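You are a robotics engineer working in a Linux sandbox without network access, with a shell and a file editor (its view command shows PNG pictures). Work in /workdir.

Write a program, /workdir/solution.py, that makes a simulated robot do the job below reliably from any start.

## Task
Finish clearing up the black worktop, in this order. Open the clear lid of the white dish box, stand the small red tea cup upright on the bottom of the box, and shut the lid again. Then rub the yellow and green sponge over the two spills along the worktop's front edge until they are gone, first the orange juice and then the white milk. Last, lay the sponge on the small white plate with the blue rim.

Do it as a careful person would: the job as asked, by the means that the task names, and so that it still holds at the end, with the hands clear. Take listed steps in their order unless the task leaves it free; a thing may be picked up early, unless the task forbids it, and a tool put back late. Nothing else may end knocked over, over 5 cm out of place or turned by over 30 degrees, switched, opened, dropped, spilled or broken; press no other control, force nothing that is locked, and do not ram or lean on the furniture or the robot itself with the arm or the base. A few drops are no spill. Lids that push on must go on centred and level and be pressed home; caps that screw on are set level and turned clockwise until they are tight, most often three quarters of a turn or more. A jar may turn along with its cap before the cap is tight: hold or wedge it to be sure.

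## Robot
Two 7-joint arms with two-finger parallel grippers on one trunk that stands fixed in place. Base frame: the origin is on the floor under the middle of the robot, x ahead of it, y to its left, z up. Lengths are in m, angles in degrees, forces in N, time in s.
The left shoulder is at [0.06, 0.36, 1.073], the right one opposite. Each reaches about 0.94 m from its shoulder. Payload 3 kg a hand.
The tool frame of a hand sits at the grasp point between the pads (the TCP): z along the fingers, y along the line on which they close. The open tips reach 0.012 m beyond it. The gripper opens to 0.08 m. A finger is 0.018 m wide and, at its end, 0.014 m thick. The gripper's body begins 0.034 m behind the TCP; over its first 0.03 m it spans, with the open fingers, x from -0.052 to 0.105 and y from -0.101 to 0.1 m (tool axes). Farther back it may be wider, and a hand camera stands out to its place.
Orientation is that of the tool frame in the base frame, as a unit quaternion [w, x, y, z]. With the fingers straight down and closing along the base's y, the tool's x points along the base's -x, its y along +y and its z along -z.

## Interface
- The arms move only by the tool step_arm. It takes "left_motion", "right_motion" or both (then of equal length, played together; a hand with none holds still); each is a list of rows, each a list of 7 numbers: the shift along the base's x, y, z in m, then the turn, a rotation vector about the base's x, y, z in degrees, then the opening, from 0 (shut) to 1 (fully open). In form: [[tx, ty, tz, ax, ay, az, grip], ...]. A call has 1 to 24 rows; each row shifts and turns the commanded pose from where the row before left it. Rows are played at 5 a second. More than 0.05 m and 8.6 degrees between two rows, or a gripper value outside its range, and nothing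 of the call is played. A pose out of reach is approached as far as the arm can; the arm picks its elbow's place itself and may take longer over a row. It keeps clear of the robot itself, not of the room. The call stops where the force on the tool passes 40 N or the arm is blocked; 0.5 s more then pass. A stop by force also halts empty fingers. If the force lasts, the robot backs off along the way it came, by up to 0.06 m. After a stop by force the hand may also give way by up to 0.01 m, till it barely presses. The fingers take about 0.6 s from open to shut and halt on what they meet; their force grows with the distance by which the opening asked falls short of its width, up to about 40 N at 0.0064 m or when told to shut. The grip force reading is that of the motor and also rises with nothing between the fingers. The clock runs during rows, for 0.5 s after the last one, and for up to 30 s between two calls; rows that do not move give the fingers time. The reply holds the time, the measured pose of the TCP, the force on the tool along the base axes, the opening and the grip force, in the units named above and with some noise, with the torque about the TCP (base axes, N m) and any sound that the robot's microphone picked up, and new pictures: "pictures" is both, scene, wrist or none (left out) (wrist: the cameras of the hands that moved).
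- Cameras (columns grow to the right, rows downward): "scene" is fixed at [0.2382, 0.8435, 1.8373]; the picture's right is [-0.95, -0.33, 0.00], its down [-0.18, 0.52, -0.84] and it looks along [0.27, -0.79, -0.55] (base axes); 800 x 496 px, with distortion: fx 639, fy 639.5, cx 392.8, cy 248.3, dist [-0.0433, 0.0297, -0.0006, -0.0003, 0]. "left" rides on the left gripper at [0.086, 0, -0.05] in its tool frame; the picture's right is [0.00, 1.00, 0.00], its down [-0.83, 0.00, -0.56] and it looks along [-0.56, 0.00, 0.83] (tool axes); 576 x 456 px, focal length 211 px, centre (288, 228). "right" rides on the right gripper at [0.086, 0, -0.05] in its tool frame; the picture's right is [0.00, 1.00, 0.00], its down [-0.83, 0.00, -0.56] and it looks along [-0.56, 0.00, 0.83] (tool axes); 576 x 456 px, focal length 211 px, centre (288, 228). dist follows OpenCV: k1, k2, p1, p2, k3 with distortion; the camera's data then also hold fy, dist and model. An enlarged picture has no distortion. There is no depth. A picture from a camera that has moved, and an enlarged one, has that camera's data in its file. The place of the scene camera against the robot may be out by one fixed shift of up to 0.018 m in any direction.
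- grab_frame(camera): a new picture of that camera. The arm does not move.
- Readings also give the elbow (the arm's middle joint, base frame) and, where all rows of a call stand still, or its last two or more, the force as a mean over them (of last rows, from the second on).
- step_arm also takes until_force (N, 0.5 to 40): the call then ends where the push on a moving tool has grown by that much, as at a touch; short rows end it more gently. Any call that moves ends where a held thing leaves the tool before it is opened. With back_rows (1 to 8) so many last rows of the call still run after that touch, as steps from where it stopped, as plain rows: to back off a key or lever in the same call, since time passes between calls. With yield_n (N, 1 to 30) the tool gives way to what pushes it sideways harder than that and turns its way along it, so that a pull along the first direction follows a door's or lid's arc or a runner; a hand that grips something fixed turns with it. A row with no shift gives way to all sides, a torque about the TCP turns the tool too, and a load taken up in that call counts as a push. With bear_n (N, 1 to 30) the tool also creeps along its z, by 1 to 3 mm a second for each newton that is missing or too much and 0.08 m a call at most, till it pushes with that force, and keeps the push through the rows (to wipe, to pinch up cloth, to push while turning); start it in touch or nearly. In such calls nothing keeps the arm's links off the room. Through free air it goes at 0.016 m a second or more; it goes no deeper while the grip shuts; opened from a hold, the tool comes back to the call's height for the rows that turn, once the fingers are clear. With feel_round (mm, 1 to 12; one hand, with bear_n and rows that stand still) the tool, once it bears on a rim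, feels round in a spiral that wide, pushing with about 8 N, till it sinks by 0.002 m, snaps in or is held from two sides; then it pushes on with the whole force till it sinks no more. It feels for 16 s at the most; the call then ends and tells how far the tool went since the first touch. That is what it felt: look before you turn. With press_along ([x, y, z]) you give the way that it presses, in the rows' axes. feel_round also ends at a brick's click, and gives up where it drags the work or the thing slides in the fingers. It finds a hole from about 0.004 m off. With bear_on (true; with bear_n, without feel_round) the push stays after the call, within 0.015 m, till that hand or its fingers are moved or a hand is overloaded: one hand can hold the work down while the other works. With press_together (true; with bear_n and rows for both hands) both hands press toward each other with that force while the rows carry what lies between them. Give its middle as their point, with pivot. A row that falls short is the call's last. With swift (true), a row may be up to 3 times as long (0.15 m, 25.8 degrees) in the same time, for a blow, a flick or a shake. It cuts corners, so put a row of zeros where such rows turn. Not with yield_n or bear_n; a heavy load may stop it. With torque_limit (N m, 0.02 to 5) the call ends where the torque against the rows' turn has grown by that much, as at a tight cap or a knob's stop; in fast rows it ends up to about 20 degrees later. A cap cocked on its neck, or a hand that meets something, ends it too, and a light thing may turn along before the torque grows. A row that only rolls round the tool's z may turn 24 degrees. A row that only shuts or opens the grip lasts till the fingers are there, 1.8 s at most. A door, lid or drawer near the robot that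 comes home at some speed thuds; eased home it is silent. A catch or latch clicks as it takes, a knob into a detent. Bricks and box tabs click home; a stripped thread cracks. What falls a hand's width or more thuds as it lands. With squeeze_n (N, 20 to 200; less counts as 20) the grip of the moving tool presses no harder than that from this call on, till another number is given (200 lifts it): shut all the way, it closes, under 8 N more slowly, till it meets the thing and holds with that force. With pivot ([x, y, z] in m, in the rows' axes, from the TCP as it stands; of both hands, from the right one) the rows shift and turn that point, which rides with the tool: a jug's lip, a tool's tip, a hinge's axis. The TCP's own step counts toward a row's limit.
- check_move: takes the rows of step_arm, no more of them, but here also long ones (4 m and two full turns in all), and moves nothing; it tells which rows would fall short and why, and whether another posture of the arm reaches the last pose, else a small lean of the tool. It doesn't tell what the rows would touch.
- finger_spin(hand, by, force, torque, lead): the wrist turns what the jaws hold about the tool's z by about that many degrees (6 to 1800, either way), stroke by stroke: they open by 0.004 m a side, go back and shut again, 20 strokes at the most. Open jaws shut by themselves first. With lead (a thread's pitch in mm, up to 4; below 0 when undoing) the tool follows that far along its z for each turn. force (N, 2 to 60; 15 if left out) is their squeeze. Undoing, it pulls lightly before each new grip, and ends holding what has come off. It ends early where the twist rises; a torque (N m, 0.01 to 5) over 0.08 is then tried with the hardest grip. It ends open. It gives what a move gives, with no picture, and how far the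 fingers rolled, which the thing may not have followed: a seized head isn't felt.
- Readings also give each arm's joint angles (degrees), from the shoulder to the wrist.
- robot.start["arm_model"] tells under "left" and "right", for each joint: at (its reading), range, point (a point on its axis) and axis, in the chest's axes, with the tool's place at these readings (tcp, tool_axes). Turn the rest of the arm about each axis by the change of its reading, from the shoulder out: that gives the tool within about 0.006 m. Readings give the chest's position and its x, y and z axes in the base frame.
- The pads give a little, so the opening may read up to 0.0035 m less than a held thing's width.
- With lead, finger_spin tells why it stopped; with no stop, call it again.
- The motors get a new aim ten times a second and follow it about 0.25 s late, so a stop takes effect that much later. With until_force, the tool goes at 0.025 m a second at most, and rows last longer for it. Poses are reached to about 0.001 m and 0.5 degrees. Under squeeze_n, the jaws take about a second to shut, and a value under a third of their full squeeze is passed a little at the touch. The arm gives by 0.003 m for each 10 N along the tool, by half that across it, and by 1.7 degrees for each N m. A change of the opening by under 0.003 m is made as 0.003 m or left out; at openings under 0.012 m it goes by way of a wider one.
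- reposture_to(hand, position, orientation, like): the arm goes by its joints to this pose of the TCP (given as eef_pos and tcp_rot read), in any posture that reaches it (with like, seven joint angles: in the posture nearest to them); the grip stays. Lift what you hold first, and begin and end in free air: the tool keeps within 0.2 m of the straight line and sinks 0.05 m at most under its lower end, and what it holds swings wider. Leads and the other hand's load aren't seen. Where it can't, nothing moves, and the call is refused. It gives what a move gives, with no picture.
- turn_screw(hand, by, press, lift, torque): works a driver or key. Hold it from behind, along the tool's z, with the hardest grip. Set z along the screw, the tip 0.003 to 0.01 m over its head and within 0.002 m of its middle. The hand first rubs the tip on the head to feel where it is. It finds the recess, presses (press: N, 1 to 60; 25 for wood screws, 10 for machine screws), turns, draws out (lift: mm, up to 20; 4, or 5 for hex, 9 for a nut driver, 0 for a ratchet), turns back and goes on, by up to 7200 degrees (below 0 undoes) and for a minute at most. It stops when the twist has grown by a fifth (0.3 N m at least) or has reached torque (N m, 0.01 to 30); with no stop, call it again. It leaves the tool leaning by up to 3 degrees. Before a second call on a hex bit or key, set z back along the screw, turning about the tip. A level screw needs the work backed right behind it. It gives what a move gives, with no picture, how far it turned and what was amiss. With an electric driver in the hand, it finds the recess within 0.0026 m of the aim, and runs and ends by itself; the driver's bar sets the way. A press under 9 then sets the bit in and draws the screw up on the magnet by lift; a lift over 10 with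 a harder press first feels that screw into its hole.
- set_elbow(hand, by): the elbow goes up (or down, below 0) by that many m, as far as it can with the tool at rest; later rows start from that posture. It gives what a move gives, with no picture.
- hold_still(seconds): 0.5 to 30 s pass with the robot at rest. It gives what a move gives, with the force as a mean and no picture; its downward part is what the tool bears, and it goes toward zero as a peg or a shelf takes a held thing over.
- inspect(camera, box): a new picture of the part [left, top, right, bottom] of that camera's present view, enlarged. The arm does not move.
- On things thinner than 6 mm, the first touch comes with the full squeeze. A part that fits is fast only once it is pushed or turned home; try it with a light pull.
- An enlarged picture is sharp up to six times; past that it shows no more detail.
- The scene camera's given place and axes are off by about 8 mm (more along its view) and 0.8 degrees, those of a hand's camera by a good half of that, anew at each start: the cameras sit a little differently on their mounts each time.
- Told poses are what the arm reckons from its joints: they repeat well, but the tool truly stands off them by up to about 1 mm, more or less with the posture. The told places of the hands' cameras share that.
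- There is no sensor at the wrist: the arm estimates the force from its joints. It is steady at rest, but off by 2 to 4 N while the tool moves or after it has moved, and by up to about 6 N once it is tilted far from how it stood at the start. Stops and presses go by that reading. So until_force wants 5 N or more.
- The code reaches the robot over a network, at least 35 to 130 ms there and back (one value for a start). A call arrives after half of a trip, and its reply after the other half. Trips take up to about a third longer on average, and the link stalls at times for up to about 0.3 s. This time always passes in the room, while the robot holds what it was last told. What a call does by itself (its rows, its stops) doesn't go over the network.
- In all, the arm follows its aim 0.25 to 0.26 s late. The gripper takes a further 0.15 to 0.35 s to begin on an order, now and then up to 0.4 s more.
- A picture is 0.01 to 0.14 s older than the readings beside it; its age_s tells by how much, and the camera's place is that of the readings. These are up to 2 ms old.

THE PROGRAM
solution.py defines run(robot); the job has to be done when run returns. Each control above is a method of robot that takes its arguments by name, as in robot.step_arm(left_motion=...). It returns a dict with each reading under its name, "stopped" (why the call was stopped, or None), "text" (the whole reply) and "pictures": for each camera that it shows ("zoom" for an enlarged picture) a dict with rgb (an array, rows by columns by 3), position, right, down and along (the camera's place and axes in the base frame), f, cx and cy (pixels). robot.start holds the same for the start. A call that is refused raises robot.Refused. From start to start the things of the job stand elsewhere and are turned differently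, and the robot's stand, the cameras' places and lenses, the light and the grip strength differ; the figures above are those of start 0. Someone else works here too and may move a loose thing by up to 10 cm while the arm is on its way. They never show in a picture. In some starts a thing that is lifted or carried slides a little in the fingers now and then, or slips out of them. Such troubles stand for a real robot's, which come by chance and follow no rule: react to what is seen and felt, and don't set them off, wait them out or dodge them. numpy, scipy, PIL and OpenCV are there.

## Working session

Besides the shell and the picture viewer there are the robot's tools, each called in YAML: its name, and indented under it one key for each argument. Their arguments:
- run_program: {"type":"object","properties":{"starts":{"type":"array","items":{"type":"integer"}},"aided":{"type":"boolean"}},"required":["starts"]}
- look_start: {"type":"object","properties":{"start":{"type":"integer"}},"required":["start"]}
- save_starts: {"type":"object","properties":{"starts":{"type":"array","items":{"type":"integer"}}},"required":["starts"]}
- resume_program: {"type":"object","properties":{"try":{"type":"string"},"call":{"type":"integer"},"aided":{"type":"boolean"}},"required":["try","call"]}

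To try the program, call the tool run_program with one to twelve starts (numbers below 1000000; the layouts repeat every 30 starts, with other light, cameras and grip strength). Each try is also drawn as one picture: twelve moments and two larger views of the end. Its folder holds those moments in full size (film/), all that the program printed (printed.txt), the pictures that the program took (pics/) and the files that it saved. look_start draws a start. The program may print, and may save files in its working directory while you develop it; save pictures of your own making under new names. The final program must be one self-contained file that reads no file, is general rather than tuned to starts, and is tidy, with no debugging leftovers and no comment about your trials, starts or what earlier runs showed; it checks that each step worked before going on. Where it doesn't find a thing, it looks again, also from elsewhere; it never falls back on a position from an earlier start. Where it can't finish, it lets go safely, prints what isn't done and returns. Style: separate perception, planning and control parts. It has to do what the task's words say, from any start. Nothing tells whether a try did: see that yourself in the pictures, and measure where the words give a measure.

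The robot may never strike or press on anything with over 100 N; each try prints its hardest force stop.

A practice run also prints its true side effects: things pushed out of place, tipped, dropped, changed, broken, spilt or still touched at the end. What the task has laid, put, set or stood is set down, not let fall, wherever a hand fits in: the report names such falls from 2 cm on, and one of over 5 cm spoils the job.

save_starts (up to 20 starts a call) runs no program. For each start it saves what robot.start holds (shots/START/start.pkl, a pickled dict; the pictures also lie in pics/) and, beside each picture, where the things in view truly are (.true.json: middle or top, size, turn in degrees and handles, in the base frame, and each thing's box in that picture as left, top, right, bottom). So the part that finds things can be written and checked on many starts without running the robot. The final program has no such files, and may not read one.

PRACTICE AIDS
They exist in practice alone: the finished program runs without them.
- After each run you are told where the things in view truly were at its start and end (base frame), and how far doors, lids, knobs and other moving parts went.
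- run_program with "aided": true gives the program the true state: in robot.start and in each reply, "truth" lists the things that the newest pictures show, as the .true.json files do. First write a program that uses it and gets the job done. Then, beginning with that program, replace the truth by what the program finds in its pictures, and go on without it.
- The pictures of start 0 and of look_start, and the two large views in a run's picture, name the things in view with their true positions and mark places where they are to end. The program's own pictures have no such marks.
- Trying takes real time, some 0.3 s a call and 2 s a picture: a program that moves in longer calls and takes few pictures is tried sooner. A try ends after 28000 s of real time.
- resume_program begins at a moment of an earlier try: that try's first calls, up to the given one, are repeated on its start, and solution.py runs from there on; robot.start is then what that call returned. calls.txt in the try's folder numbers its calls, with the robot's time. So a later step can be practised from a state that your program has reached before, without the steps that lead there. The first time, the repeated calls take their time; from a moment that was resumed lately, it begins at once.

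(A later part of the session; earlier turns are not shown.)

```bash
cd /workdir; cat src/12_finders.py
```

```text
# ======================================================================================
# Perception: finding the things
# ======================================================================================

BASE = Frame(0.0, 0.0)
ROOM_EDGES = np.concatenate([edge((0, 0.04, TOP), (0, 0.75, TOP), -X, 20),
                             edge((-0.25, -0.004, TOP - 0.03), (-0.03, -0.004, TOP - 0.03), Y, 10)])
BOARD_EDGE = edge((0.2, 0.615, TOP + 0.01), (0.5, 0.615, TOP + 0.01), Y, 14)


def circle(radius, z, count=32):
    """Edge samples round a level disc that is brighter than the ground."""
    out = np.array([turn(Z, angle)[:, 0] for angle in np.arange(count) * 360 / count])
    return np.stack([radius * out + z * Z, np.cross(Z, out), -out], 1)


def outline(view, points, count):
    """Edge samples, evenly spread, round a bright convex body as a camera sees it."""
    pixels = view.project(points).astype(np.float32)
    ring = cv2.convexHull(pixels, returnPoints=False)[:, 0]
    ring = np.append(ring, ring[0])
    way = np.append(0, np.linalg.norm(np.diff(pixels[ring], axis=0), axis=1).cumsum())
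    side, part = np.divmod(np.interp((np.arange(count) + 0.5) * way[-1] / count, way, np.arange(len(ring))), 1)
    start, end = points[ring[side.astype(int)]], points[ring[side.astype(int) + 1]]
    places = start + part[:, None] * (end - start)
    return np.stack([places, unit(end - start), unit(points.mean(0) - places)], 1)


def rounded_block(middle, half, radius):
    """Points on a block with rounded edges."""
    directions = unit(corners_of(*[(1e-3, 0.4, 1)] * 3))
    return np.concatenate([middle + sign * (half - radius + radius * directions) for sign in corners_of(*[(-1, 1)] * 3)])


def search(views, edges, frame, xs, ys, yaws, reach, score=lambda c: c.clip(-0.3, 0.3)):
    """Try an outline all over a grid in a frame. Gives the place where it stands out most, and how much."""
    shifts = frame.to_base(corners_of(xs, ys, [0.0]))
    scores = np.zeros((len(yaws), len(shifts)))
    for (i, yaw), view in itertools.product(enumerate(yaws), views):
        points, _, way = np.moveaxis(edges @ turn(Z, frame.yaw + yaw).T, 1, 0)
        bright, dark = (view.brightness(shifts[:, None] + points + side * reach * way) for side in (1, -1))
        scores[i] += score(np.nan_to_num((bright - dark) / (bright + dark + 30))).mean(1) / len(views)
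    i, j = np.unravel_index(scores.argmax(), scores.shape)
    return Frame(*shifts[j, :2], frame.yaw + yaws[i]), scores[i, j]


def fit_frame(views, edges, guess, spread, reaches=(6, 3, 2)):
    """Fit the place of a rigid outline; edges(view) gives its samples in its own frame."""
    samples = {view: edges(view) for view in views}
    values, share = fit_edges(views, lambda v, view: placed(samples[view], turn(Z, v[2]), v * [1, 1, 0]),
                              [guess.x, guess.y, guess.yaw], np.array(spread), reaches)
    return Frame(*map(float, values)), share


def find_room(views):
    """The room frame, from the dark worktop's front edge and its inner corner."""
    room, _ = search(views, ROOM_EDGES, BASE, np.arange(0.1, 1.0, 0.025), np.arange(-1.0, 0.5, 0.025),
                     np.arange(-70, 71, 3.5), 0.025)
    room, share = fit_frame(views, lambda _: ROOM_EDGES, room, (0.03, 0.03, 3), (10, 5, 2))
    return refine_room(views, room) if share > 0.4 else None


def refine_room(views, room, edges=np.concatenate([ROOM_EDGES, BOARD_EDGE])):
    return fit_frame(views, lambda _: edges, room, (0.004, 0.004, 0.2), (7, 4, 2))[0]


def box_edges(eye=None):
    """Edges of the box's foot and rim; for an eye in the box's frame, only those that stand against the ground."""
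    edges = []
    for axis, sign in itertools.product((0, 1), (-1, 1)):
        out, along = sign * np.eye(3)[axis], np.eye(3)[1 - axis]
        foot, rim = BOX_FOOT[axis] * out + TOP * Z, RIM_HALF[axis] * out + RIM_Z * Z
        past_rim = None if eye is None else (eye - foot) @ out - (rim - foot) @ out * (eye[2] - TOP) / (RIM_Z - RIM_BAR - TOP)
        if eye is None or past_rim > 0.03:
            reach = (BOX_FOOT[1 - axis] - 0.035) * along
            edges.append(edge(foot - reach, foot + reach, -out, 16))
        if eye is None or past_rim < -0.03 and eye[2] > RIM_Z + 0.06:
            reach = (RIM_HALF[1 - axis] - 0.015) * along
            edges.append(edge(rim - reach, rim + reach, -out, 16))
    return np.concatenate(edges)


def refine_box(views, box, reaches=(6, 3, 2)):
    """The box's place, fitted anew from where it was; None if it is not there."""
    fitted, share = fit_frame(views, lambda view: box_edges(box.to_local(view.place)), box, (0.01, 0.01, 1), reaches)
    return fitted if share > 0.4 else None


TAB_POINTS = rounded_block(TAB_MIDDLE, TAB_HALF, 0.003)


def tab_score(views, box, angle):
    """How well the white tab stands out, on its sides and its ends, with the lid at an angle (-1 to 1)."""
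    scores = []
    for view in views:
        edges = outline(view, box.to_base(on_lid(TAB_POINTS, angle)), 60)
        marks, sides = (contrast(view, edges, 2.5) / 0.08).clip(-1, 1), np.abs(edges[:, 1] @ box.axes[:, 1]) > 0.7
        scores.append(min(marks[sides].mean(), marks[~sides].mean()) if 0 < sides.mean() < 1 else 0.0)
    return np.mean(scores)


def fit_tab(views, box, angle, play, reaches):
    """The box's place and the lid's angle that fit the tab best, and the share of its outline that was found."""
    samples = {view: outline(view, box.to_base(on_lid(TAB_POINTS, angle)), 60) for view in views}
    hinge = box.to_base(HINGE)

    def model(values, view):
        swing = turn(box.axes[:, 1], values[2] - angle)
        return placed(samples[view], swing, hinge - swing @ hinge + values * [1, 1, 0])

    values, share = fit_edges(views, model, [0, 0, angle], np.array([play, play, 2.0]), reaches)
    return box.moved(values[:2]), float(values[2]), share


def find_lid(views, box):
    """The angle of the lid, from its tab; None if the tab is not seen."""
    angles = np.arange(0.0, 83.0)
    scores = np.array([tab_score(views, box, angle) for angle in angles])
    if scores.max() < 0.62:
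        return None
    angle = np.median(angles[(scores > scores.max() - 0.05) & (np.abs(angles - angles[scores.argmax()]) < 6)])
    return max(fit_tab(views, box, angle, 1e-5, (3, 2))[1], 0.0)


def find_box(views, room):
    """The box, with the side on which the lid has its tab."""
    box, _ = search(views, box_edges()[::2], room, np.arange(0.1, 0.5, 0.02), np.arange(-0.1, 0.9, 0.02),
                    np.arange(-90, 90, 5), 0.012, lambda c: c.clip(0, 0.3))
    box = refine_box(views, box, (8, 4, 2))
    return box and max((box, box.moved((0, 0), 180)),
                       key=lambda box: max(tab_score(views, box, angle) for angle in np.arange(0, 83, 2)))


def find_bowl(view, box):
    """The bowl in the box: white on white, so either side of its rim may be the brighter."""
    return search([view], circle(BOWL_RADIUS, BOWL_TOP, 48), box, np.arange(-0.055, 0.056, 0.003),
                  np.arange(-0.125, 0.126, 0.003), [0], 0.004, lambda c: np.abs(c).clip(0, 0.05))[0]


def find_plate(views, room):
    rim = circle(PLATE_RADIUS, PLATE_TOP)
    plate, _ = search(views, rim, room, np.arange(0.03, 0.55, 0.008), np.arange(-0.1, 0.85, 0.008), [0], 0.007)
    plate, share = fit_frame(views, lambda _: rim, plate, (0.01, 0.01, 1e-3), (8, 4, 2))

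    def blueness(radius):
        points = plate.to_base(circle(radius, PLATE_TOP - 0.002)[:, 0])
        return np.mean([sample(view.rgb[..., 2] - view.rgb[..., 0], view.project(points)) for view in views])

    return plate if share > 0.35 and blueness(PLATE_RADIUS - 0.009) > blueness(PLATE_RADIUS - 0.03) + 1 else None


COLOURS = {"red": (2, 13, 0.25), "orange": (26, 8, 0.35), "yellow": (50, 9, 0.4), "green": (125, 35, 0.2)}
DIRECTIONS = circle(1, 0, 36)[:, 0, :2]


def coloured(rgb, name):
    """How strongly each pixel has a colour, which is given by its hue, its spread and its least saturation."""
    hue, saturation, value = np.moveaxis(cv2.cvtColor(cv2.GaussianBlur(rgb, (0, 0), 0.7), cv2.COLOR_RGB2HSV), 2, 0)
    middle, spread, least = COLOURS[name]
    return saturation * value * ((np.abs(wrap(hue - middle)) < spread) & (saturation > least) & (saturation * value > 8))


def main_patch(mask, weights=None):
    """The largest connected part of a mask, or the one with most weight."""
    labels, _ = ndimage.label(mask)
    sizes = np.bincount(labels[mask], None if weights is None else weights[mask], minlength=2)
    return labels == 1 + sizes[1:].argmax()


def patches(view, *names):
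    """Masks of the patches that hold the first colour and may hold the others, without their faint reflections."""
    strengths = [coloured(view.rgb, name) * view.clear for name in names]
    labels, _ = ndimage.label(ndimage.binary_closing(sum(strengths) > 0, iterations=2))
    sizes = np.bincount(labels[strengths[0] > 0], minlength=1)
    for label in 1 + np.flatnonzero(sizes[1:] > 20):
        parts = [strength * (labels == label) for strength in strengths]
        near = ndimage.distance_transform_edt(parts[0] == 0) < 1.5 * np.sqrt(sizes[label])
        firm = near & (sum(part > 0.35 * np.percentile(part[part > 0], 85) for part in parts if part.any()) > 0)
        yield main_patch(ndimage.binary_closing(firm, iterations=2) | firm, parts[0])


def silhouette_gaps(view, mask):
    """A function that tells, in each direction, by how many pixels a patch misses a body's least or most outline."""
    pixels = np.argwhere(mask & ~ndimage.binary_erosion(mask))[:, ::-1]
    reach = pixels @ DIRECTIONS.T
    uncut = view.shows(pixels[reach.argmax(0)] + 3 * DIRECTIONS)

    def gaps(*bodies):
        least, most = ((view.project(points) @ DIRECTIONS.T).max(0) - reach.max(0) + 0.4 for points in bodies)
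        return (least.clip(min=0) * uncut + most.clip(max=0)) / max(uncut.mean(), 0.1)

    return gaps


@dataclass
class Stance:
    """How a thing may stand on a floor at height 0. Its coloured patch covers `least` and lies within `most`."""
    name: str
    least: np.ndarray
    most: np.ndarray
    headings: tuple = (0,)  # from which to begin a fit


@dataclass
class Sighting:
    place: Frame
    stance: str
    error: float  # mean distance between the outline that is seen and the one that is expected


def fit_body(view, mask, stances, floor):
    """Where and how a thing stands, from its patch."""
    gaps, sightings = silhouette_gaps(view, mask), []
    guess = view.ground(np.argwhere(mask).mean(0)[::-1], floor + 0.015)
    for stance in stances:
        bodies = stance.least + floor * Z, stance.most + floor * Z
        for heading in stance.headings:
            fit = optimize.least_squares(lambda v: gaps(*map(Frame(*v).to_base, bodies)), [*guess[:2], heading],
                                         loss="soft_l1", x_scale=(0.001, 0.001, 1), max_nfev=25, diff_step=1e-5)
            scale = max((at_height(fit.x, floor + 0.015) - view.place) @ view.axes[:, 2], 0.05) / view.focal
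            sightings.append(Sighting(Frame(*map(float, fit.x)), stance.name, np.abs(fit.fun).mean() * scale))
    return min(sightings, key=lambda sighting: sighting.error)


def cup_points(stance, less=0.0):
    """The cup's foot and then its mouth, each as a ring of points. A lying cup has its mouth toward x."""
    rings = np.concatenate([circle(CUP_FOOT - less, less)[:, 0], circle(CUP_RADIUS - less, CUP_HEIGHT)[:, 0]])
    if stance == "lying":
        return (rings - CUP_FOOT * X) @ turn(Y, CUP_TILT).T - 0.02 * X
    return rings if stance == "upright" else rings * [1, 1, -1] + CUP_HEIGHT * Z


def cup_stance(name):
    """Not all of the cup shows red: its foot is grey, and from above its glossy outside mirrors the ground."""
    most, (foot, mouth) = cup_points(name), np.split(cup_points(name, 0.001 if name == "upright" else 0.003), 2)
    if name == "upright":  # it is also seen from low down, where the worktop mirrors it
        return Stance(name, mouth, np.concatenate([most, most * [1, 1, -1]]))
    least = np.concatenate([mouth, foot[foot[:, 2] > foot[:, 2].mean() - 0.002]])
    return Stance(name, least, most, tuple(range(0, 360, 45 if name == "lying" else 360)))


CUP_STANCES = [cup_stance(name) for name in ("upright", "upside down", "lying")]
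SPONGE_POINTS = rounded_block((SPONGE_HALF[2] + 0.001) * Z, SPONGE_HALF + 0.0015, 0.003)
SPONGE_STANCES = [Stance("flat", SPONGE_POINTS, SPONGE_POINTS, (0, 45, 90, 135))]


def find_thing(view, world, colours, stances):
    """The best sighting of a coloured thing on the worktop or in the box; None if there is none."""
    sightings = []
    for mask in patches(view, *colours):
        middle = np.argwhere(mask).mean(0)[::-1]
        spot = view.ground(middle, TOP + 0.02)
        x, y, _ = world.room.to_local(spot)
        if -0.03 < x < WALL_X and -0.3 < y < 0.9:
            sightings.append(fit_body(view, mask, stances, world.floor(spot)))
    return min((s for s in sightings if s.error < 0.008), key=lambda s: s.error, default=None)


def find_cup(view, world, stance=None):
    return find_thing(view, world, ["red"], [known for known in CUP_STANCES if stance in (None, known.name)])


def find_sponge(view, world):
    return (find_thing(view, world, ["green", "yellow"], SPONGE_STANCES)
            or find_thing(view, world, ["yellow", "green"], SPONGE_STANCES))


SPILLS = ("orange juice", "white milk")
STRIP_STEP = 0.002
STRIP = np.stack(np.meshgrid(np.arange(0.008, 0.2, STRIP_STEP), np.arange(-0.1, 0.61, STRIP_STEP), [TOP],
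                             indexing="ij"), -1)[:, :, 0]


def wet_strip(view, world):
    """The worktop's front strip from above: where it is bare, and where each kind of spill wets it."""
    bodies = [world.box.to_base(np.concatenate([corners_of(*np.outer(half + 0.004, (-1, 1)), [z]) for half, z in
                                                ((BOX_FOOT, TOP), (RIM_HALF, RIM_Z - RIM_BAR), (RIM_HALF, RIM_Z))]))]
    for thing, points in ((world.plate, np.concatenate([circle(PLATE_RADIUS + 0.003, z)[:, 0] for z in (0.015, 0.022)])),
                          (world.sponge, SPONGE_POINTS), (world.cup, cup_points("upright"))):
        if thing:
            bodies.append(thing.to_base(points + TOP * Z))
    points = world.room.to_base(STRIP)
    pixels = view.project(points)
    bare = sample(((view.clear > 0) & ~view.cover(bodies, 2)).astype(np.float32), pixels) > 0.99
    front, _ = fit_frame([view], lambda _: ROOM_EDGES[:20], world.room, (0.005, 1e-4, 0.5), (10, 4))
    bare &= front.to_local(points)[..., 0] > 0.006
    rgb = np.stack([sample(view.rgb[..., c], pixels) for c in range(3)], -1)
    ground = np.median(rgb[bare]) if bare.any() else 0.0
    pale = (rgb.min(2) > 2 * ground + 25) & (rgb.min(2) > 0.75 * rgb.max(2))
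    orange = coloured(rgb, "orange") > 0.4 * ground + 14
    return bare, dict(zip(SPILLS, (orange & bare, pale & bare)))


def find_spill(view, world, name):
    """Points on the worktop that a spill covers."""
    wet = ndimage.binary_opening(wet_strip(view, world)[1][name], iterations=2)
    return world.room.to_base(STRIP[ndimage.binary_dilation(main_patch(wet))]) if wet.sum() > 50 else None


def find_rest(views, world, name):
    """What is left on and round a spill's place. A lamp's glare is not in the same place in two views; a spill is."""
    spill = world.room.to_local(world.spills[name])
    near = ((STRIP > spill.min(0) - 0.035) & (STRIP < spill.max(0) + 0.035)).all(2)
    strips = [wet_strip(view, world) for view in views]
    wet = near & np.any([wet[name] for _, wet in strips], 0)
    for bare, seen in strips:
        wet &= ndimage.binary_dilation(seen[name], iterations=2) | ~bare
    return world.room.to_base(STRIP[wet])
```

```bash
cd /workdir; cat src/20_planning.py
```

```text
# ======================================================================================
# Planning: the arm's kinematics, room to move, and the search for paths
# ======================================================================================

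def _hand_spheres():
    """Spheres (x, y, z, radius) that cover the gripper's body, its camera and the wrist, in the tool frame."""
    spheres = [(x, y, -0.044, 0.008) for x in (-0.014, 0.014) for y in np.linspace(-0.095, 0.095, 9)]
    spheres += [(0.0, y, z, r) for y in np.linspace(-0.081, 0.081, 6) for z, r in ((-0.060, 0.022), (-0.086, 0.024))]
    spheres += [(0.0, y, -0.128, 0.022) for y in (-0.084, -0.055, 0.055, 0.084)]
    spheres += [(-0.041, y, z, 0.013) for y in (-0.012, 0.012) for z in (-0.058, -0.075)]
    spheres += [(0.092, 0.0, -0.067, 0.022), (0.058, 0.0, -0.087, 0.009)]
    spheres += [(0.0, 0.0, z, 0.046) for z in (-0.135, -0.17, -0.21, -0.25)]
    return np.array(spheres)


HAND_SPHERES = _hand_spheres()
FINGER_SPHERES = np.array([(0.0, 0.007, 0.002, 0.009), (0.0, 0.014, -0.020, 0.011)])
NO_LOAD = np.zeros((0, 4))
HAND_MARGIN, ARM_MARGIN = 0.004, 0.010


def carried(spheres, tcp, tool):
    """Centres (poses, spheres, 3) and radii of spheres that ride on the tool."""
    return tcp[:, None] + spheres[:, :3] @ tool.transpose(0, 2, 1), spheres[:, 3]


class Chain:
    """Kinematics of one arm, for many postures at once (rows of seven joint angles)."""

    def __init__(self, model, chest):
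        self.zero = np.array(model["at"], float)
        self.low, self.high = np.array(model["range"], float).T
        self.points = np.array(model["point"]) + chest
        self.axes = np.array([unit(np.array(a)) for a in model["axis"]])
        self.tcp = np.array(model["tcp"]) + chest
        self.tool = Rotation.from_matrix(np.array(model["tool_axes"]).T).as_matrix()
        self.cross = np.array([np.cross(np.eye(3), a) for a in self.axes])
        self.shoulder = self.points[0]
        self.sense = np.sign(self.axes[0, 2])  # the left arm is the mirror image of the right one

    def forward(self, q):
        """Joint places, joint axes, TCP and tool axes."""
        angle = np.radians(np.atleast_2d(q) - self.zero)
        rot, shift = np.eye(3)[None], np.zeros((len(angle), 3))
        places, axes = np.empty((2, len(angle), 7, 3))
        for i, (point, k) in enumerate(zip(self.points, self.cross)):
            places[:, i], axes[:, i] = rot @ point + shift, rot @ self.axes[i]
            a = angle[:, i, None, None]
            rot = rot @ (np.eye(3) + np.sin(a) * k + (1 - np.cos(a)) * (k @ k))
            shift = places[:, i] - rot @ point
        return places, axes, rot @ self.tcp + shift, rot @ self.tool

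    def pose(self, q):
        _, _, tcp, tool = self.forward(q)
        return tcp[0], tool[0]

    def approach(self, q, place, axes, steps, damping=1e-5):
        """Least joint motion toward a pose, as the arm itself moves. Gives the postures and what is left over."""
        q = np.array(q, float)
        for step in range(steps + 1):
            joints, hinges, tcp, tool = self.forward(q)
            twist = Rotation.from_matrix(axes @ tool.transpose(0, 2, 1)).as_rotvec()
            error = np.concatenate([place - tcp, twist], 1)
            if step == steps:
                return q, np.linalg.norm(error * [1, 1, 1, 0.1, 0.1, 0.1], axis=1)
            jac = np.concatenate([np.cross(hinges, tcp[:, None] - joints), hinges], 2)
            gram = jac.transpose(0, 2, 1) @ jac + damping * np.eye(6)
            move = np.degrees(jac @ np.linalg.solve(gram, error[..., None]))[..., 0]
            move /= np.maximum(1.0, np.abs(move).max(1, keepdims=True) / 35.0)
            q = np.clip(q + move, self.low, self.high)

    def seeds(self, place, axes):
        """Postures with the elbow at several places, from which to solve for poses: (poses, seeds, 7)."""
        facing = np.degrees(np.arctan2(*(place - self.shoulder)[:, 1::-1].T)) * self.sense
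        swings = [(0, 0, 0), (35, -20, -35), (-35, -20, 35), (35, 25, -35), (-35, 25, 35), (70, -45, -75),
                  (-70, -45, 75), (70, 45, -75), (-70, 45, 75)]
        q = np.tile([0.0, 0.0, 0.0, 110.0, 0.0, 55.0, 0.0], (len(place), len(swings), 1))
        q[..., :3] = swings
        q[..., 0] += facing[:, None]
        _, hinges, _, tool = self.forward(q.reshape(-1, 7))
        wanted = np.repeat(axes, len(swings), 0)
        sine = sum(np.einsum("ni,ni->n", np.cross(tool[..., k], wanted[..., k]), hinges[:, 6]) for k in (0, 1))
        cosine = sum(np.einsum("ni,ni->n", tool[..., k], wanted[..., k]) for k in (0, 1))
        middle = (self.low[6] + self.high[6]) / 2
        q[..., 6] = (wrap(np.degrees(np.arctan2(sine, cosine)) - middle) + middle).reshape(q.shape[:2])
        return np.clip(q, self.low + 5, self.high - 5)

    def strain(self, q):
        """0 for an easy posture, 1 or more where a joint is too near its end or the arm too straight."""
        room = np.minimum(q - self.low, self.high - q)
        easy = np.array([38.0, 22.0, 38.0, 14.0, 38.0, 18.0, 38.0])
        least = np.array([18.0, 6.0, 18.0, 5.0, 18.0, 4.0, 10.0])
        stretched = (52.0 - q[:, 3]) / 16.0
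        return np.maximum(((easy - room) / (easy - least)).max(1), stretched).clip(0)

    def spheres(self, q):
        """Centres (postures, spheres, 3) and radii that cover the arm, from the wrist to the shoulder."""
        joints, hinges, tcp, tool = self.forward(q)
        shoulder, upper, elbow, wrist = joints[:, 0], joints[:, 2], joints[:, 3], joints[:, 4]
        along = hinges[:, 4] * np.sign(np.einsum("ni,ni->n", hinges[:, 4], wrist - elbow))[:, None]
        side = hinges[:, 5] * self.sense
        arm = [(wrist + side * s, 0.057) for s in (0.0, 0.04, 0.07)]
        arm += [((wrist + tcp - 0.207 * tool[..., 2]) / 2, 0.05)]
        arm += [(wrist - along * a + side * s, r) for a, s, r in (
            (0.06, 0.09, 0.034), (0.10, 0.085, 0.032), (0.14, 0.075, 0.032), (0.18, 0.045, 0.05),
            (0.22, 0.0, 0.06), (0.27, 0.0, 0.06), (0.32, 0.0, 0.06))]
        arm += [(elbow + hinges[:, 3] * s, 0.06) for s in (-0.06, 0.0, 0.06)]
        arm += [(shoulder + (upper - shoulder) * t, 0.063) for t in (0.8, 0.6, 0.4)]
        return np.stack([c for c, _ in arm], 1), np.array([r for _, r in arm])

    def body(self, q):
        """The same for the hand and the arm together."""
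        _, _, tcp, tool = self.forward(q)
        return tuple(np.concatenate(parts, axis) for parts, axis in
                     zip(zip(carried(HAND_SPHERES[18:], tcp, tool), self.spheres(q)), (1, 0)))


def slab(frame, middle, half, lean=np.eye(3)):
    """A block (middle, axes, half sizes) that is given in a frame."""
    return frame.to_base(middle), frame.axes @ lean, np.asarray(half, float)


def sloping_walls(low_half, low_z, high_half, high_z, thickness):
    """The four walls of a tub or a dome as (middle, half sizes, lean)."""
    for axis, sign in itertools.product((0, 1), (-1, 1)):
        spread = high_half[axis] - low_half[axis]
        middle, half = (low_z + high_z) / 2 * Z, np.full(3, np.hypot(high_z - low_z, spread) / 2)
        middle[axis] = sign * ((low_half[axis] + high_half[axis]) / 2 - thickness / 2)
        half[axis], half[1 - axis] = thickness / 2, (low_half[1 - axis] + high_half[1 - axis]) / 2
        yield middle, half, turn((Y, -X)[axis], sign * np.degrees(np.arctan2(spread, high_z - low_z)))


def solids(world):
    """The kitchen as lists of blocks by name, and of upright drums (middle, radius, half height) by name."""
    blocks = {name: [slab(world.room, np.mean(span, 1), np.ptp(span, axis=1) / 2)] for name, span in FURNITURE.items()}
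    box = world.box
    blocks["box"] = [slab(box, *wall) for wall in sloping_walls(BOX_FOOT, TOP, BOX_MOUTH, RIM_Z, 0.005)]
    blocks["rim"] = [slab(box, *wall) for wall in sloping_walls(RIM_HALF, RIM_Z - RIM_BAR, RIM_HALF, RIM_Z, 0.014)]
    crown, crown_z = BOX_MOUTH - LID_TAPER, RIM_Z + LID_HEIGHT
    panes = list(sloping_walls(BOX_MOUTH, RIM_Z, crown, crown_z, 0.004))
    panes += [((crown_z - 0.002) * Z, (*crown, 0.002), np.eye(3)), (TAB_MIDDLE, TAB_HALF, np.eye(3))]
    blocks["lid"] = [slab(box, on_lid(middle, world.lid), half, turn(Y, world.lid) @ lean)
                     for middle, half, lean in panes]
    if world.sponge:
        blocks["sponge"] = [slab(world.sponge, (TOP + SPONGE_HALF[2]) * Z, SPONGE_HALF)]
    drums = {}
    for name, radius, top in (("cup", CUP_RADIUS, TOP + CUP_HEIGHT + 0.005), ("plate", PLATE_RADIUS, PLATE_TOP),
                              ("bowl", BOWL_RADIUS, BOWL_TOP)):
        thing = getattr(world, name)
        if thing:
            drums[name] = (at_height(thing.origin, (TOP + top) / 2), radius, (top - TOP) / 2)
    return blocks, drums


class Space:
    """Room to move: the kitchen, the other arm, and what the fingers hold and may touch."""

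    def __init__(self, world, other_arm, opening=MAX_OPENING, touch=(), load=NO_LOAD):
        blocks, self.drums = solids(world)
        self.other_arm, self.touch = other_arm, touch
        finger = FINGER_SPHERES + [0, opening / 2, 0, 0]
        self.tips = np.concatenate([finger, finger * [1, -1, 1, 1], load])
        names, parts = zip(*[(name, part) for name in blocks for part in blocks[name]])
        self.touchable = np.array([name in touch for name in names])
        self.axes = np.concatenate([axes for _, axes, _ in parts], 1).astype(np.float32)
        self.offset = np.concatenate([middle @ axes for middle, axes, _ in parts]).astype(np.float32)
        self.half = np.concatenate([half for _, _, half in parts]).astype(np.float32)

    def distance(self, points, touching=False):
        """Distance from points (..., 3) to the nearest thing."""
        flat = points.reshape(-1, 3).astype(np.float32)
        out = np.abs(flat @ self.axes - self.offset) - self.half
        x, y, z = out[:, 0::3], out[:, 1::3], out[:, 2::3]
        gap = np.sqrt(x.clip(0) ** 2 + y.clip(0) ** 2 + z.clip(0) ** 2) + np.maximum(np.maximum(x, y), z).clip(max=0)
        gap = (gap[:, ~self.touchable] if touching else gap).min(1)
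        for name, (middle, radius, half) in self.drums.items():
            if not (touching and name in self.touch):
                side = np.hypot(flat[:, 0] - middle[0], flat[:, 1] - middle[1]) - radius
                over = np.abs(flat[:, 2] - middle[2]) - half
                gap = np.minimum(gap, np.hypot(side.clip(0), over.clip(0)) + np.maximum(side, over).clip(max=0))
        return gap.reshape(points.shape[:-1])

    def in_sight(self, eye, target, width=0.02):
        line = target + np.linspace(0.06, np.linalg.norm(eye - target), 20)[:, None] * unit(eye - target)
        return self.distance(line).min() > width

    def hand_room(self, tcp, tool):
        """For each tool pose, the room that the hand has beyond its safety margin; below 0 it is too tight."""
        (body, body_radii), (tips, tip_radii) = carried(HAND_SPHERES, tcp, tool), carried(self.tips, tcp, tool)
        return np.minimum((self.distance(body) - body_radii).min(1) - HAND_MARGIN,
                          (self.distance(tips, touching=True) - tip_radii).min(1) - HAND_MARGIN / 2)

    def arm_room(self, chain, q):
        """The same for the arm at each posture, against the kitchen and the robot itself."""
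        def gap(a, a_radii, b, b_radii):
            squares = (a ** 2).sum(2)[..., None] + (b ** 2).sum(-1)[..., None, :] - 2 * a @ np.swapaxes(b, -1, -2)
            return (np.sqrt(squares.clip(0)) - a_radii[:, None] - b_radii).min((1, 2))

        centres, radii = chain.body(q)
        first = len(HAND_SPHERES) - 18
        arm, near, gripper = slice(first, None), slice(0, first + 4), slice(0, first - 4)
        forearm, upper_arm = slice(first + 4, first + 11), slice(-3, None)
        column = chain.shoulder + np.array([0.03, -0.05, -0.13, -0.21, -0.29])[:, None] * Z
        return np.min([(self.distance(centres[:, arm]) - radii[arm]).min(1) - ARM_MARGIN,
                       gap(centres, radii, *self.other_arm) - 0.035,
                       gap(centres[:, near], radii[near], column, np.array([0.12, 0.12, 0.075, 0.075, 0.1])),
                       gap(centres[:, near], radii[near], centres[:, upper_arm], radii[upper_arm]),
                       gap(centres[:, gripper], radii[gripper], centres[:, forearm], radii[forearm])], 0)

    def clearance(self, chain, q):
        return np.minimum(self.hand_room(*chain.forward(q)[2:]), self.arm_room(chain, q))


@dataclass
class Option:
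    """One way to do a step: tool poses (place, axes) to pass through, and how little it is liked."""
    poses: list
    cost: float = 0.0
    note: object = None
    posture: np.ndarray = None    # where the arm is to start it from
    final: np.ndarray = None      # and where it ends up
    clearance: float = 0.0


def best_options(chain, options, spaces, now, reposture=True, least=0.0, count=4):
    """The best options that the arm can follow, best first.

    spaces[i] is the room on the way to pose i. With `reposture` the arm may take any posture for the first
    pose, else it goes there straight from the posture `now`.
    """
    if not options:
        return []
    places = np.array([[place for place, _ in o.poses] for o in options])
    axes = np.array([[tool for _, tool in o.poses] for o in options])
    roomy = np.min([space.hand_room(places[:, i], axes[:, i]) for i, space in enumerate(spaces)], 0) >= least
    if not roomy.any():
        return []
    options, places, axes = list(itertools.compress(options, roomy)), places[roomy], axes[roomy]
    if reposture:
        seeds = np.concatenate([chain.seeds(places[:, 0], axes[:, 0]), np.tile(now, (len(options), 1, 1))], 1)
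        which = np.repeat(np.arange(len(options)), seeds.shape[1])
        q, error = chain.approach(seeds.reshape(-1, 7), places[which, 0], axes[which, 0], 14, damping=1e-3)
        ok = (error < 0.002) & (chain.strain(q) < 1)
        q, which = q[ok], which[ok]
        _, distinct = np.unique(np.c_[which, np.round(q[:, [0, 2, 4]] / 14)], axis=0, return_index=True)
        q, which = q[distinct], which[distinct]
        places, axes = (np.concatenate([a[:, :1], a], 1) for a in (places, axes))
    else:
        which, q = np.arange(len(options)), np.tile(now, (len(options), 1))
        places, axes = (np.concatenate([np.repeat(a[None, None], len(options), 0), b], 1)
                        for a, b in zip(chain.pose(now), (places, axes)))
    first, room, strain = q.copy(), np.full(len(q), np.inf), np.zeros(len(q))
    for leg, space in enumerate(spaces):
        shift = places[:, leg + 1] - places[:, leg]
        twist = Rotation.from_matrix(axes[:, leg + 1] @ axes[:, leg].transpose(0, 2, 1)).as_rotvec()
        steps = int(np.ceil(max(np.linalg.norm(shift, axis=1).max() / 0.03,
                                np.linalg.norm(twist, axis=1).max() / 0.2, 0.5)))
        for t in np.arange(1, steps + 1) / steps:
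            if not len(q):
                return []
            place, tool = places[:, leg] + shift * t, Rotation.from_rotvec(twist * t).as_matrix() @ axes[:, leg]
            after, error = chain.approach(q, place[which], tool[which], 2)
            strain = np.maximum(strain, np.maximum(chain.strain(after), (np.abs(after - q).max(1) - 15) / 15))
            ok = (error < 0.003) & (strain < 1)
            if ok.any():
                left, index = np.unique(which[ok], return_inverse=True)
                room[ok] = np.min([room[ok], space.hand_room(place[left], tool[left])[index],
                                   space.arm_room(chain, after[ok])], 0)
            ok &= room >= least
            q, which, first, room, strain = after[ok], which[ok], first[ok], room[ok], strain[ok]
    cost = (np.array([o.cost for o in options])[which] + tightness(room) + 2 * strain ** 2
            + np.abs(first - now).sum(1) / 400 + (np.abs(first[:, [0, 2, 4]]).max(1) / 130) ** 2 / 2)
    return [replace(options[which[i]], posture=first[i], final=q[i], clearance=float(room[i]), cost=float(cost[i]))
            for i in np.argsort(cost)[:count]]


def joint_route(chain, space, start, goal, rng):
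    """Postures that lead from one posture to another on straight lines in joint space, or None."""
    ends = space.clearance(chain, np.array([start, goal]))

    def room(a, b):
        """How far each of the lines a -> b stays above the room it needs; less is needed near the two ends."""
        a, b = np.broadcast_arrays(np.atleast_2d(a), np.atleast_2d(b))
        t = np.linspace(0, 1, int(np.abs(b - a).max() / 4) + 2)[:, None, None]
        q = (a + (b - a) * t).reshape(-1, 7)
        need = np.min([np.full(len(q), 0.02)] + [end - 0.001 + np.abs(q - posture).max(1) * 0.0008
                                                 for end, posture in zip(ends, (start, goal))], 0)
        return (space.clearance(chain, q) - need).reshape(len(t), -1).min(0)

    if room(start, goal)[0] >= 0:
        return [goal]
    trees = [[[start]], [[goal]]]
    for spread in (12, 20, 30, 30, 40, 40, 50, 50):
        vias = start + (goal - start) * rng.uniform(0, 1, (150, 1)) + rng.normal(0, spread, (150, 7))
        vias = vias[chain.strain(vias) < 1]
        vias = vias[space.clearance(chain, vias) > 0.03][:30] if len(vias) else vias
        if not len(vias):
            continue
        reached = []
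        for tree in trees:
            routes = [min(tree, key=lambda r: np.abs(r[-1] - via).sum() + 40 * len(r)) for via in vias]
            free = room(np.array([r[-1] for r in routes]), vias) >= 0
            reached.append([r + [via] if ok else None for r, via, ok in zip(routes, vias, free)])
            tree += [r for r in reached[-1] if r]
        whole = [a[1:] + b[-2::-1] for a, b in zip(*reached) if a and b]
        if whole:
            return min(whole, key=lambda r: np.abs(np.diff([start] + r, axis=0)).max(1).sum())
    return None


def tightness(room):
    return 3 * (1 - room.clip(max=0.02) / 0.02) ** 2
```

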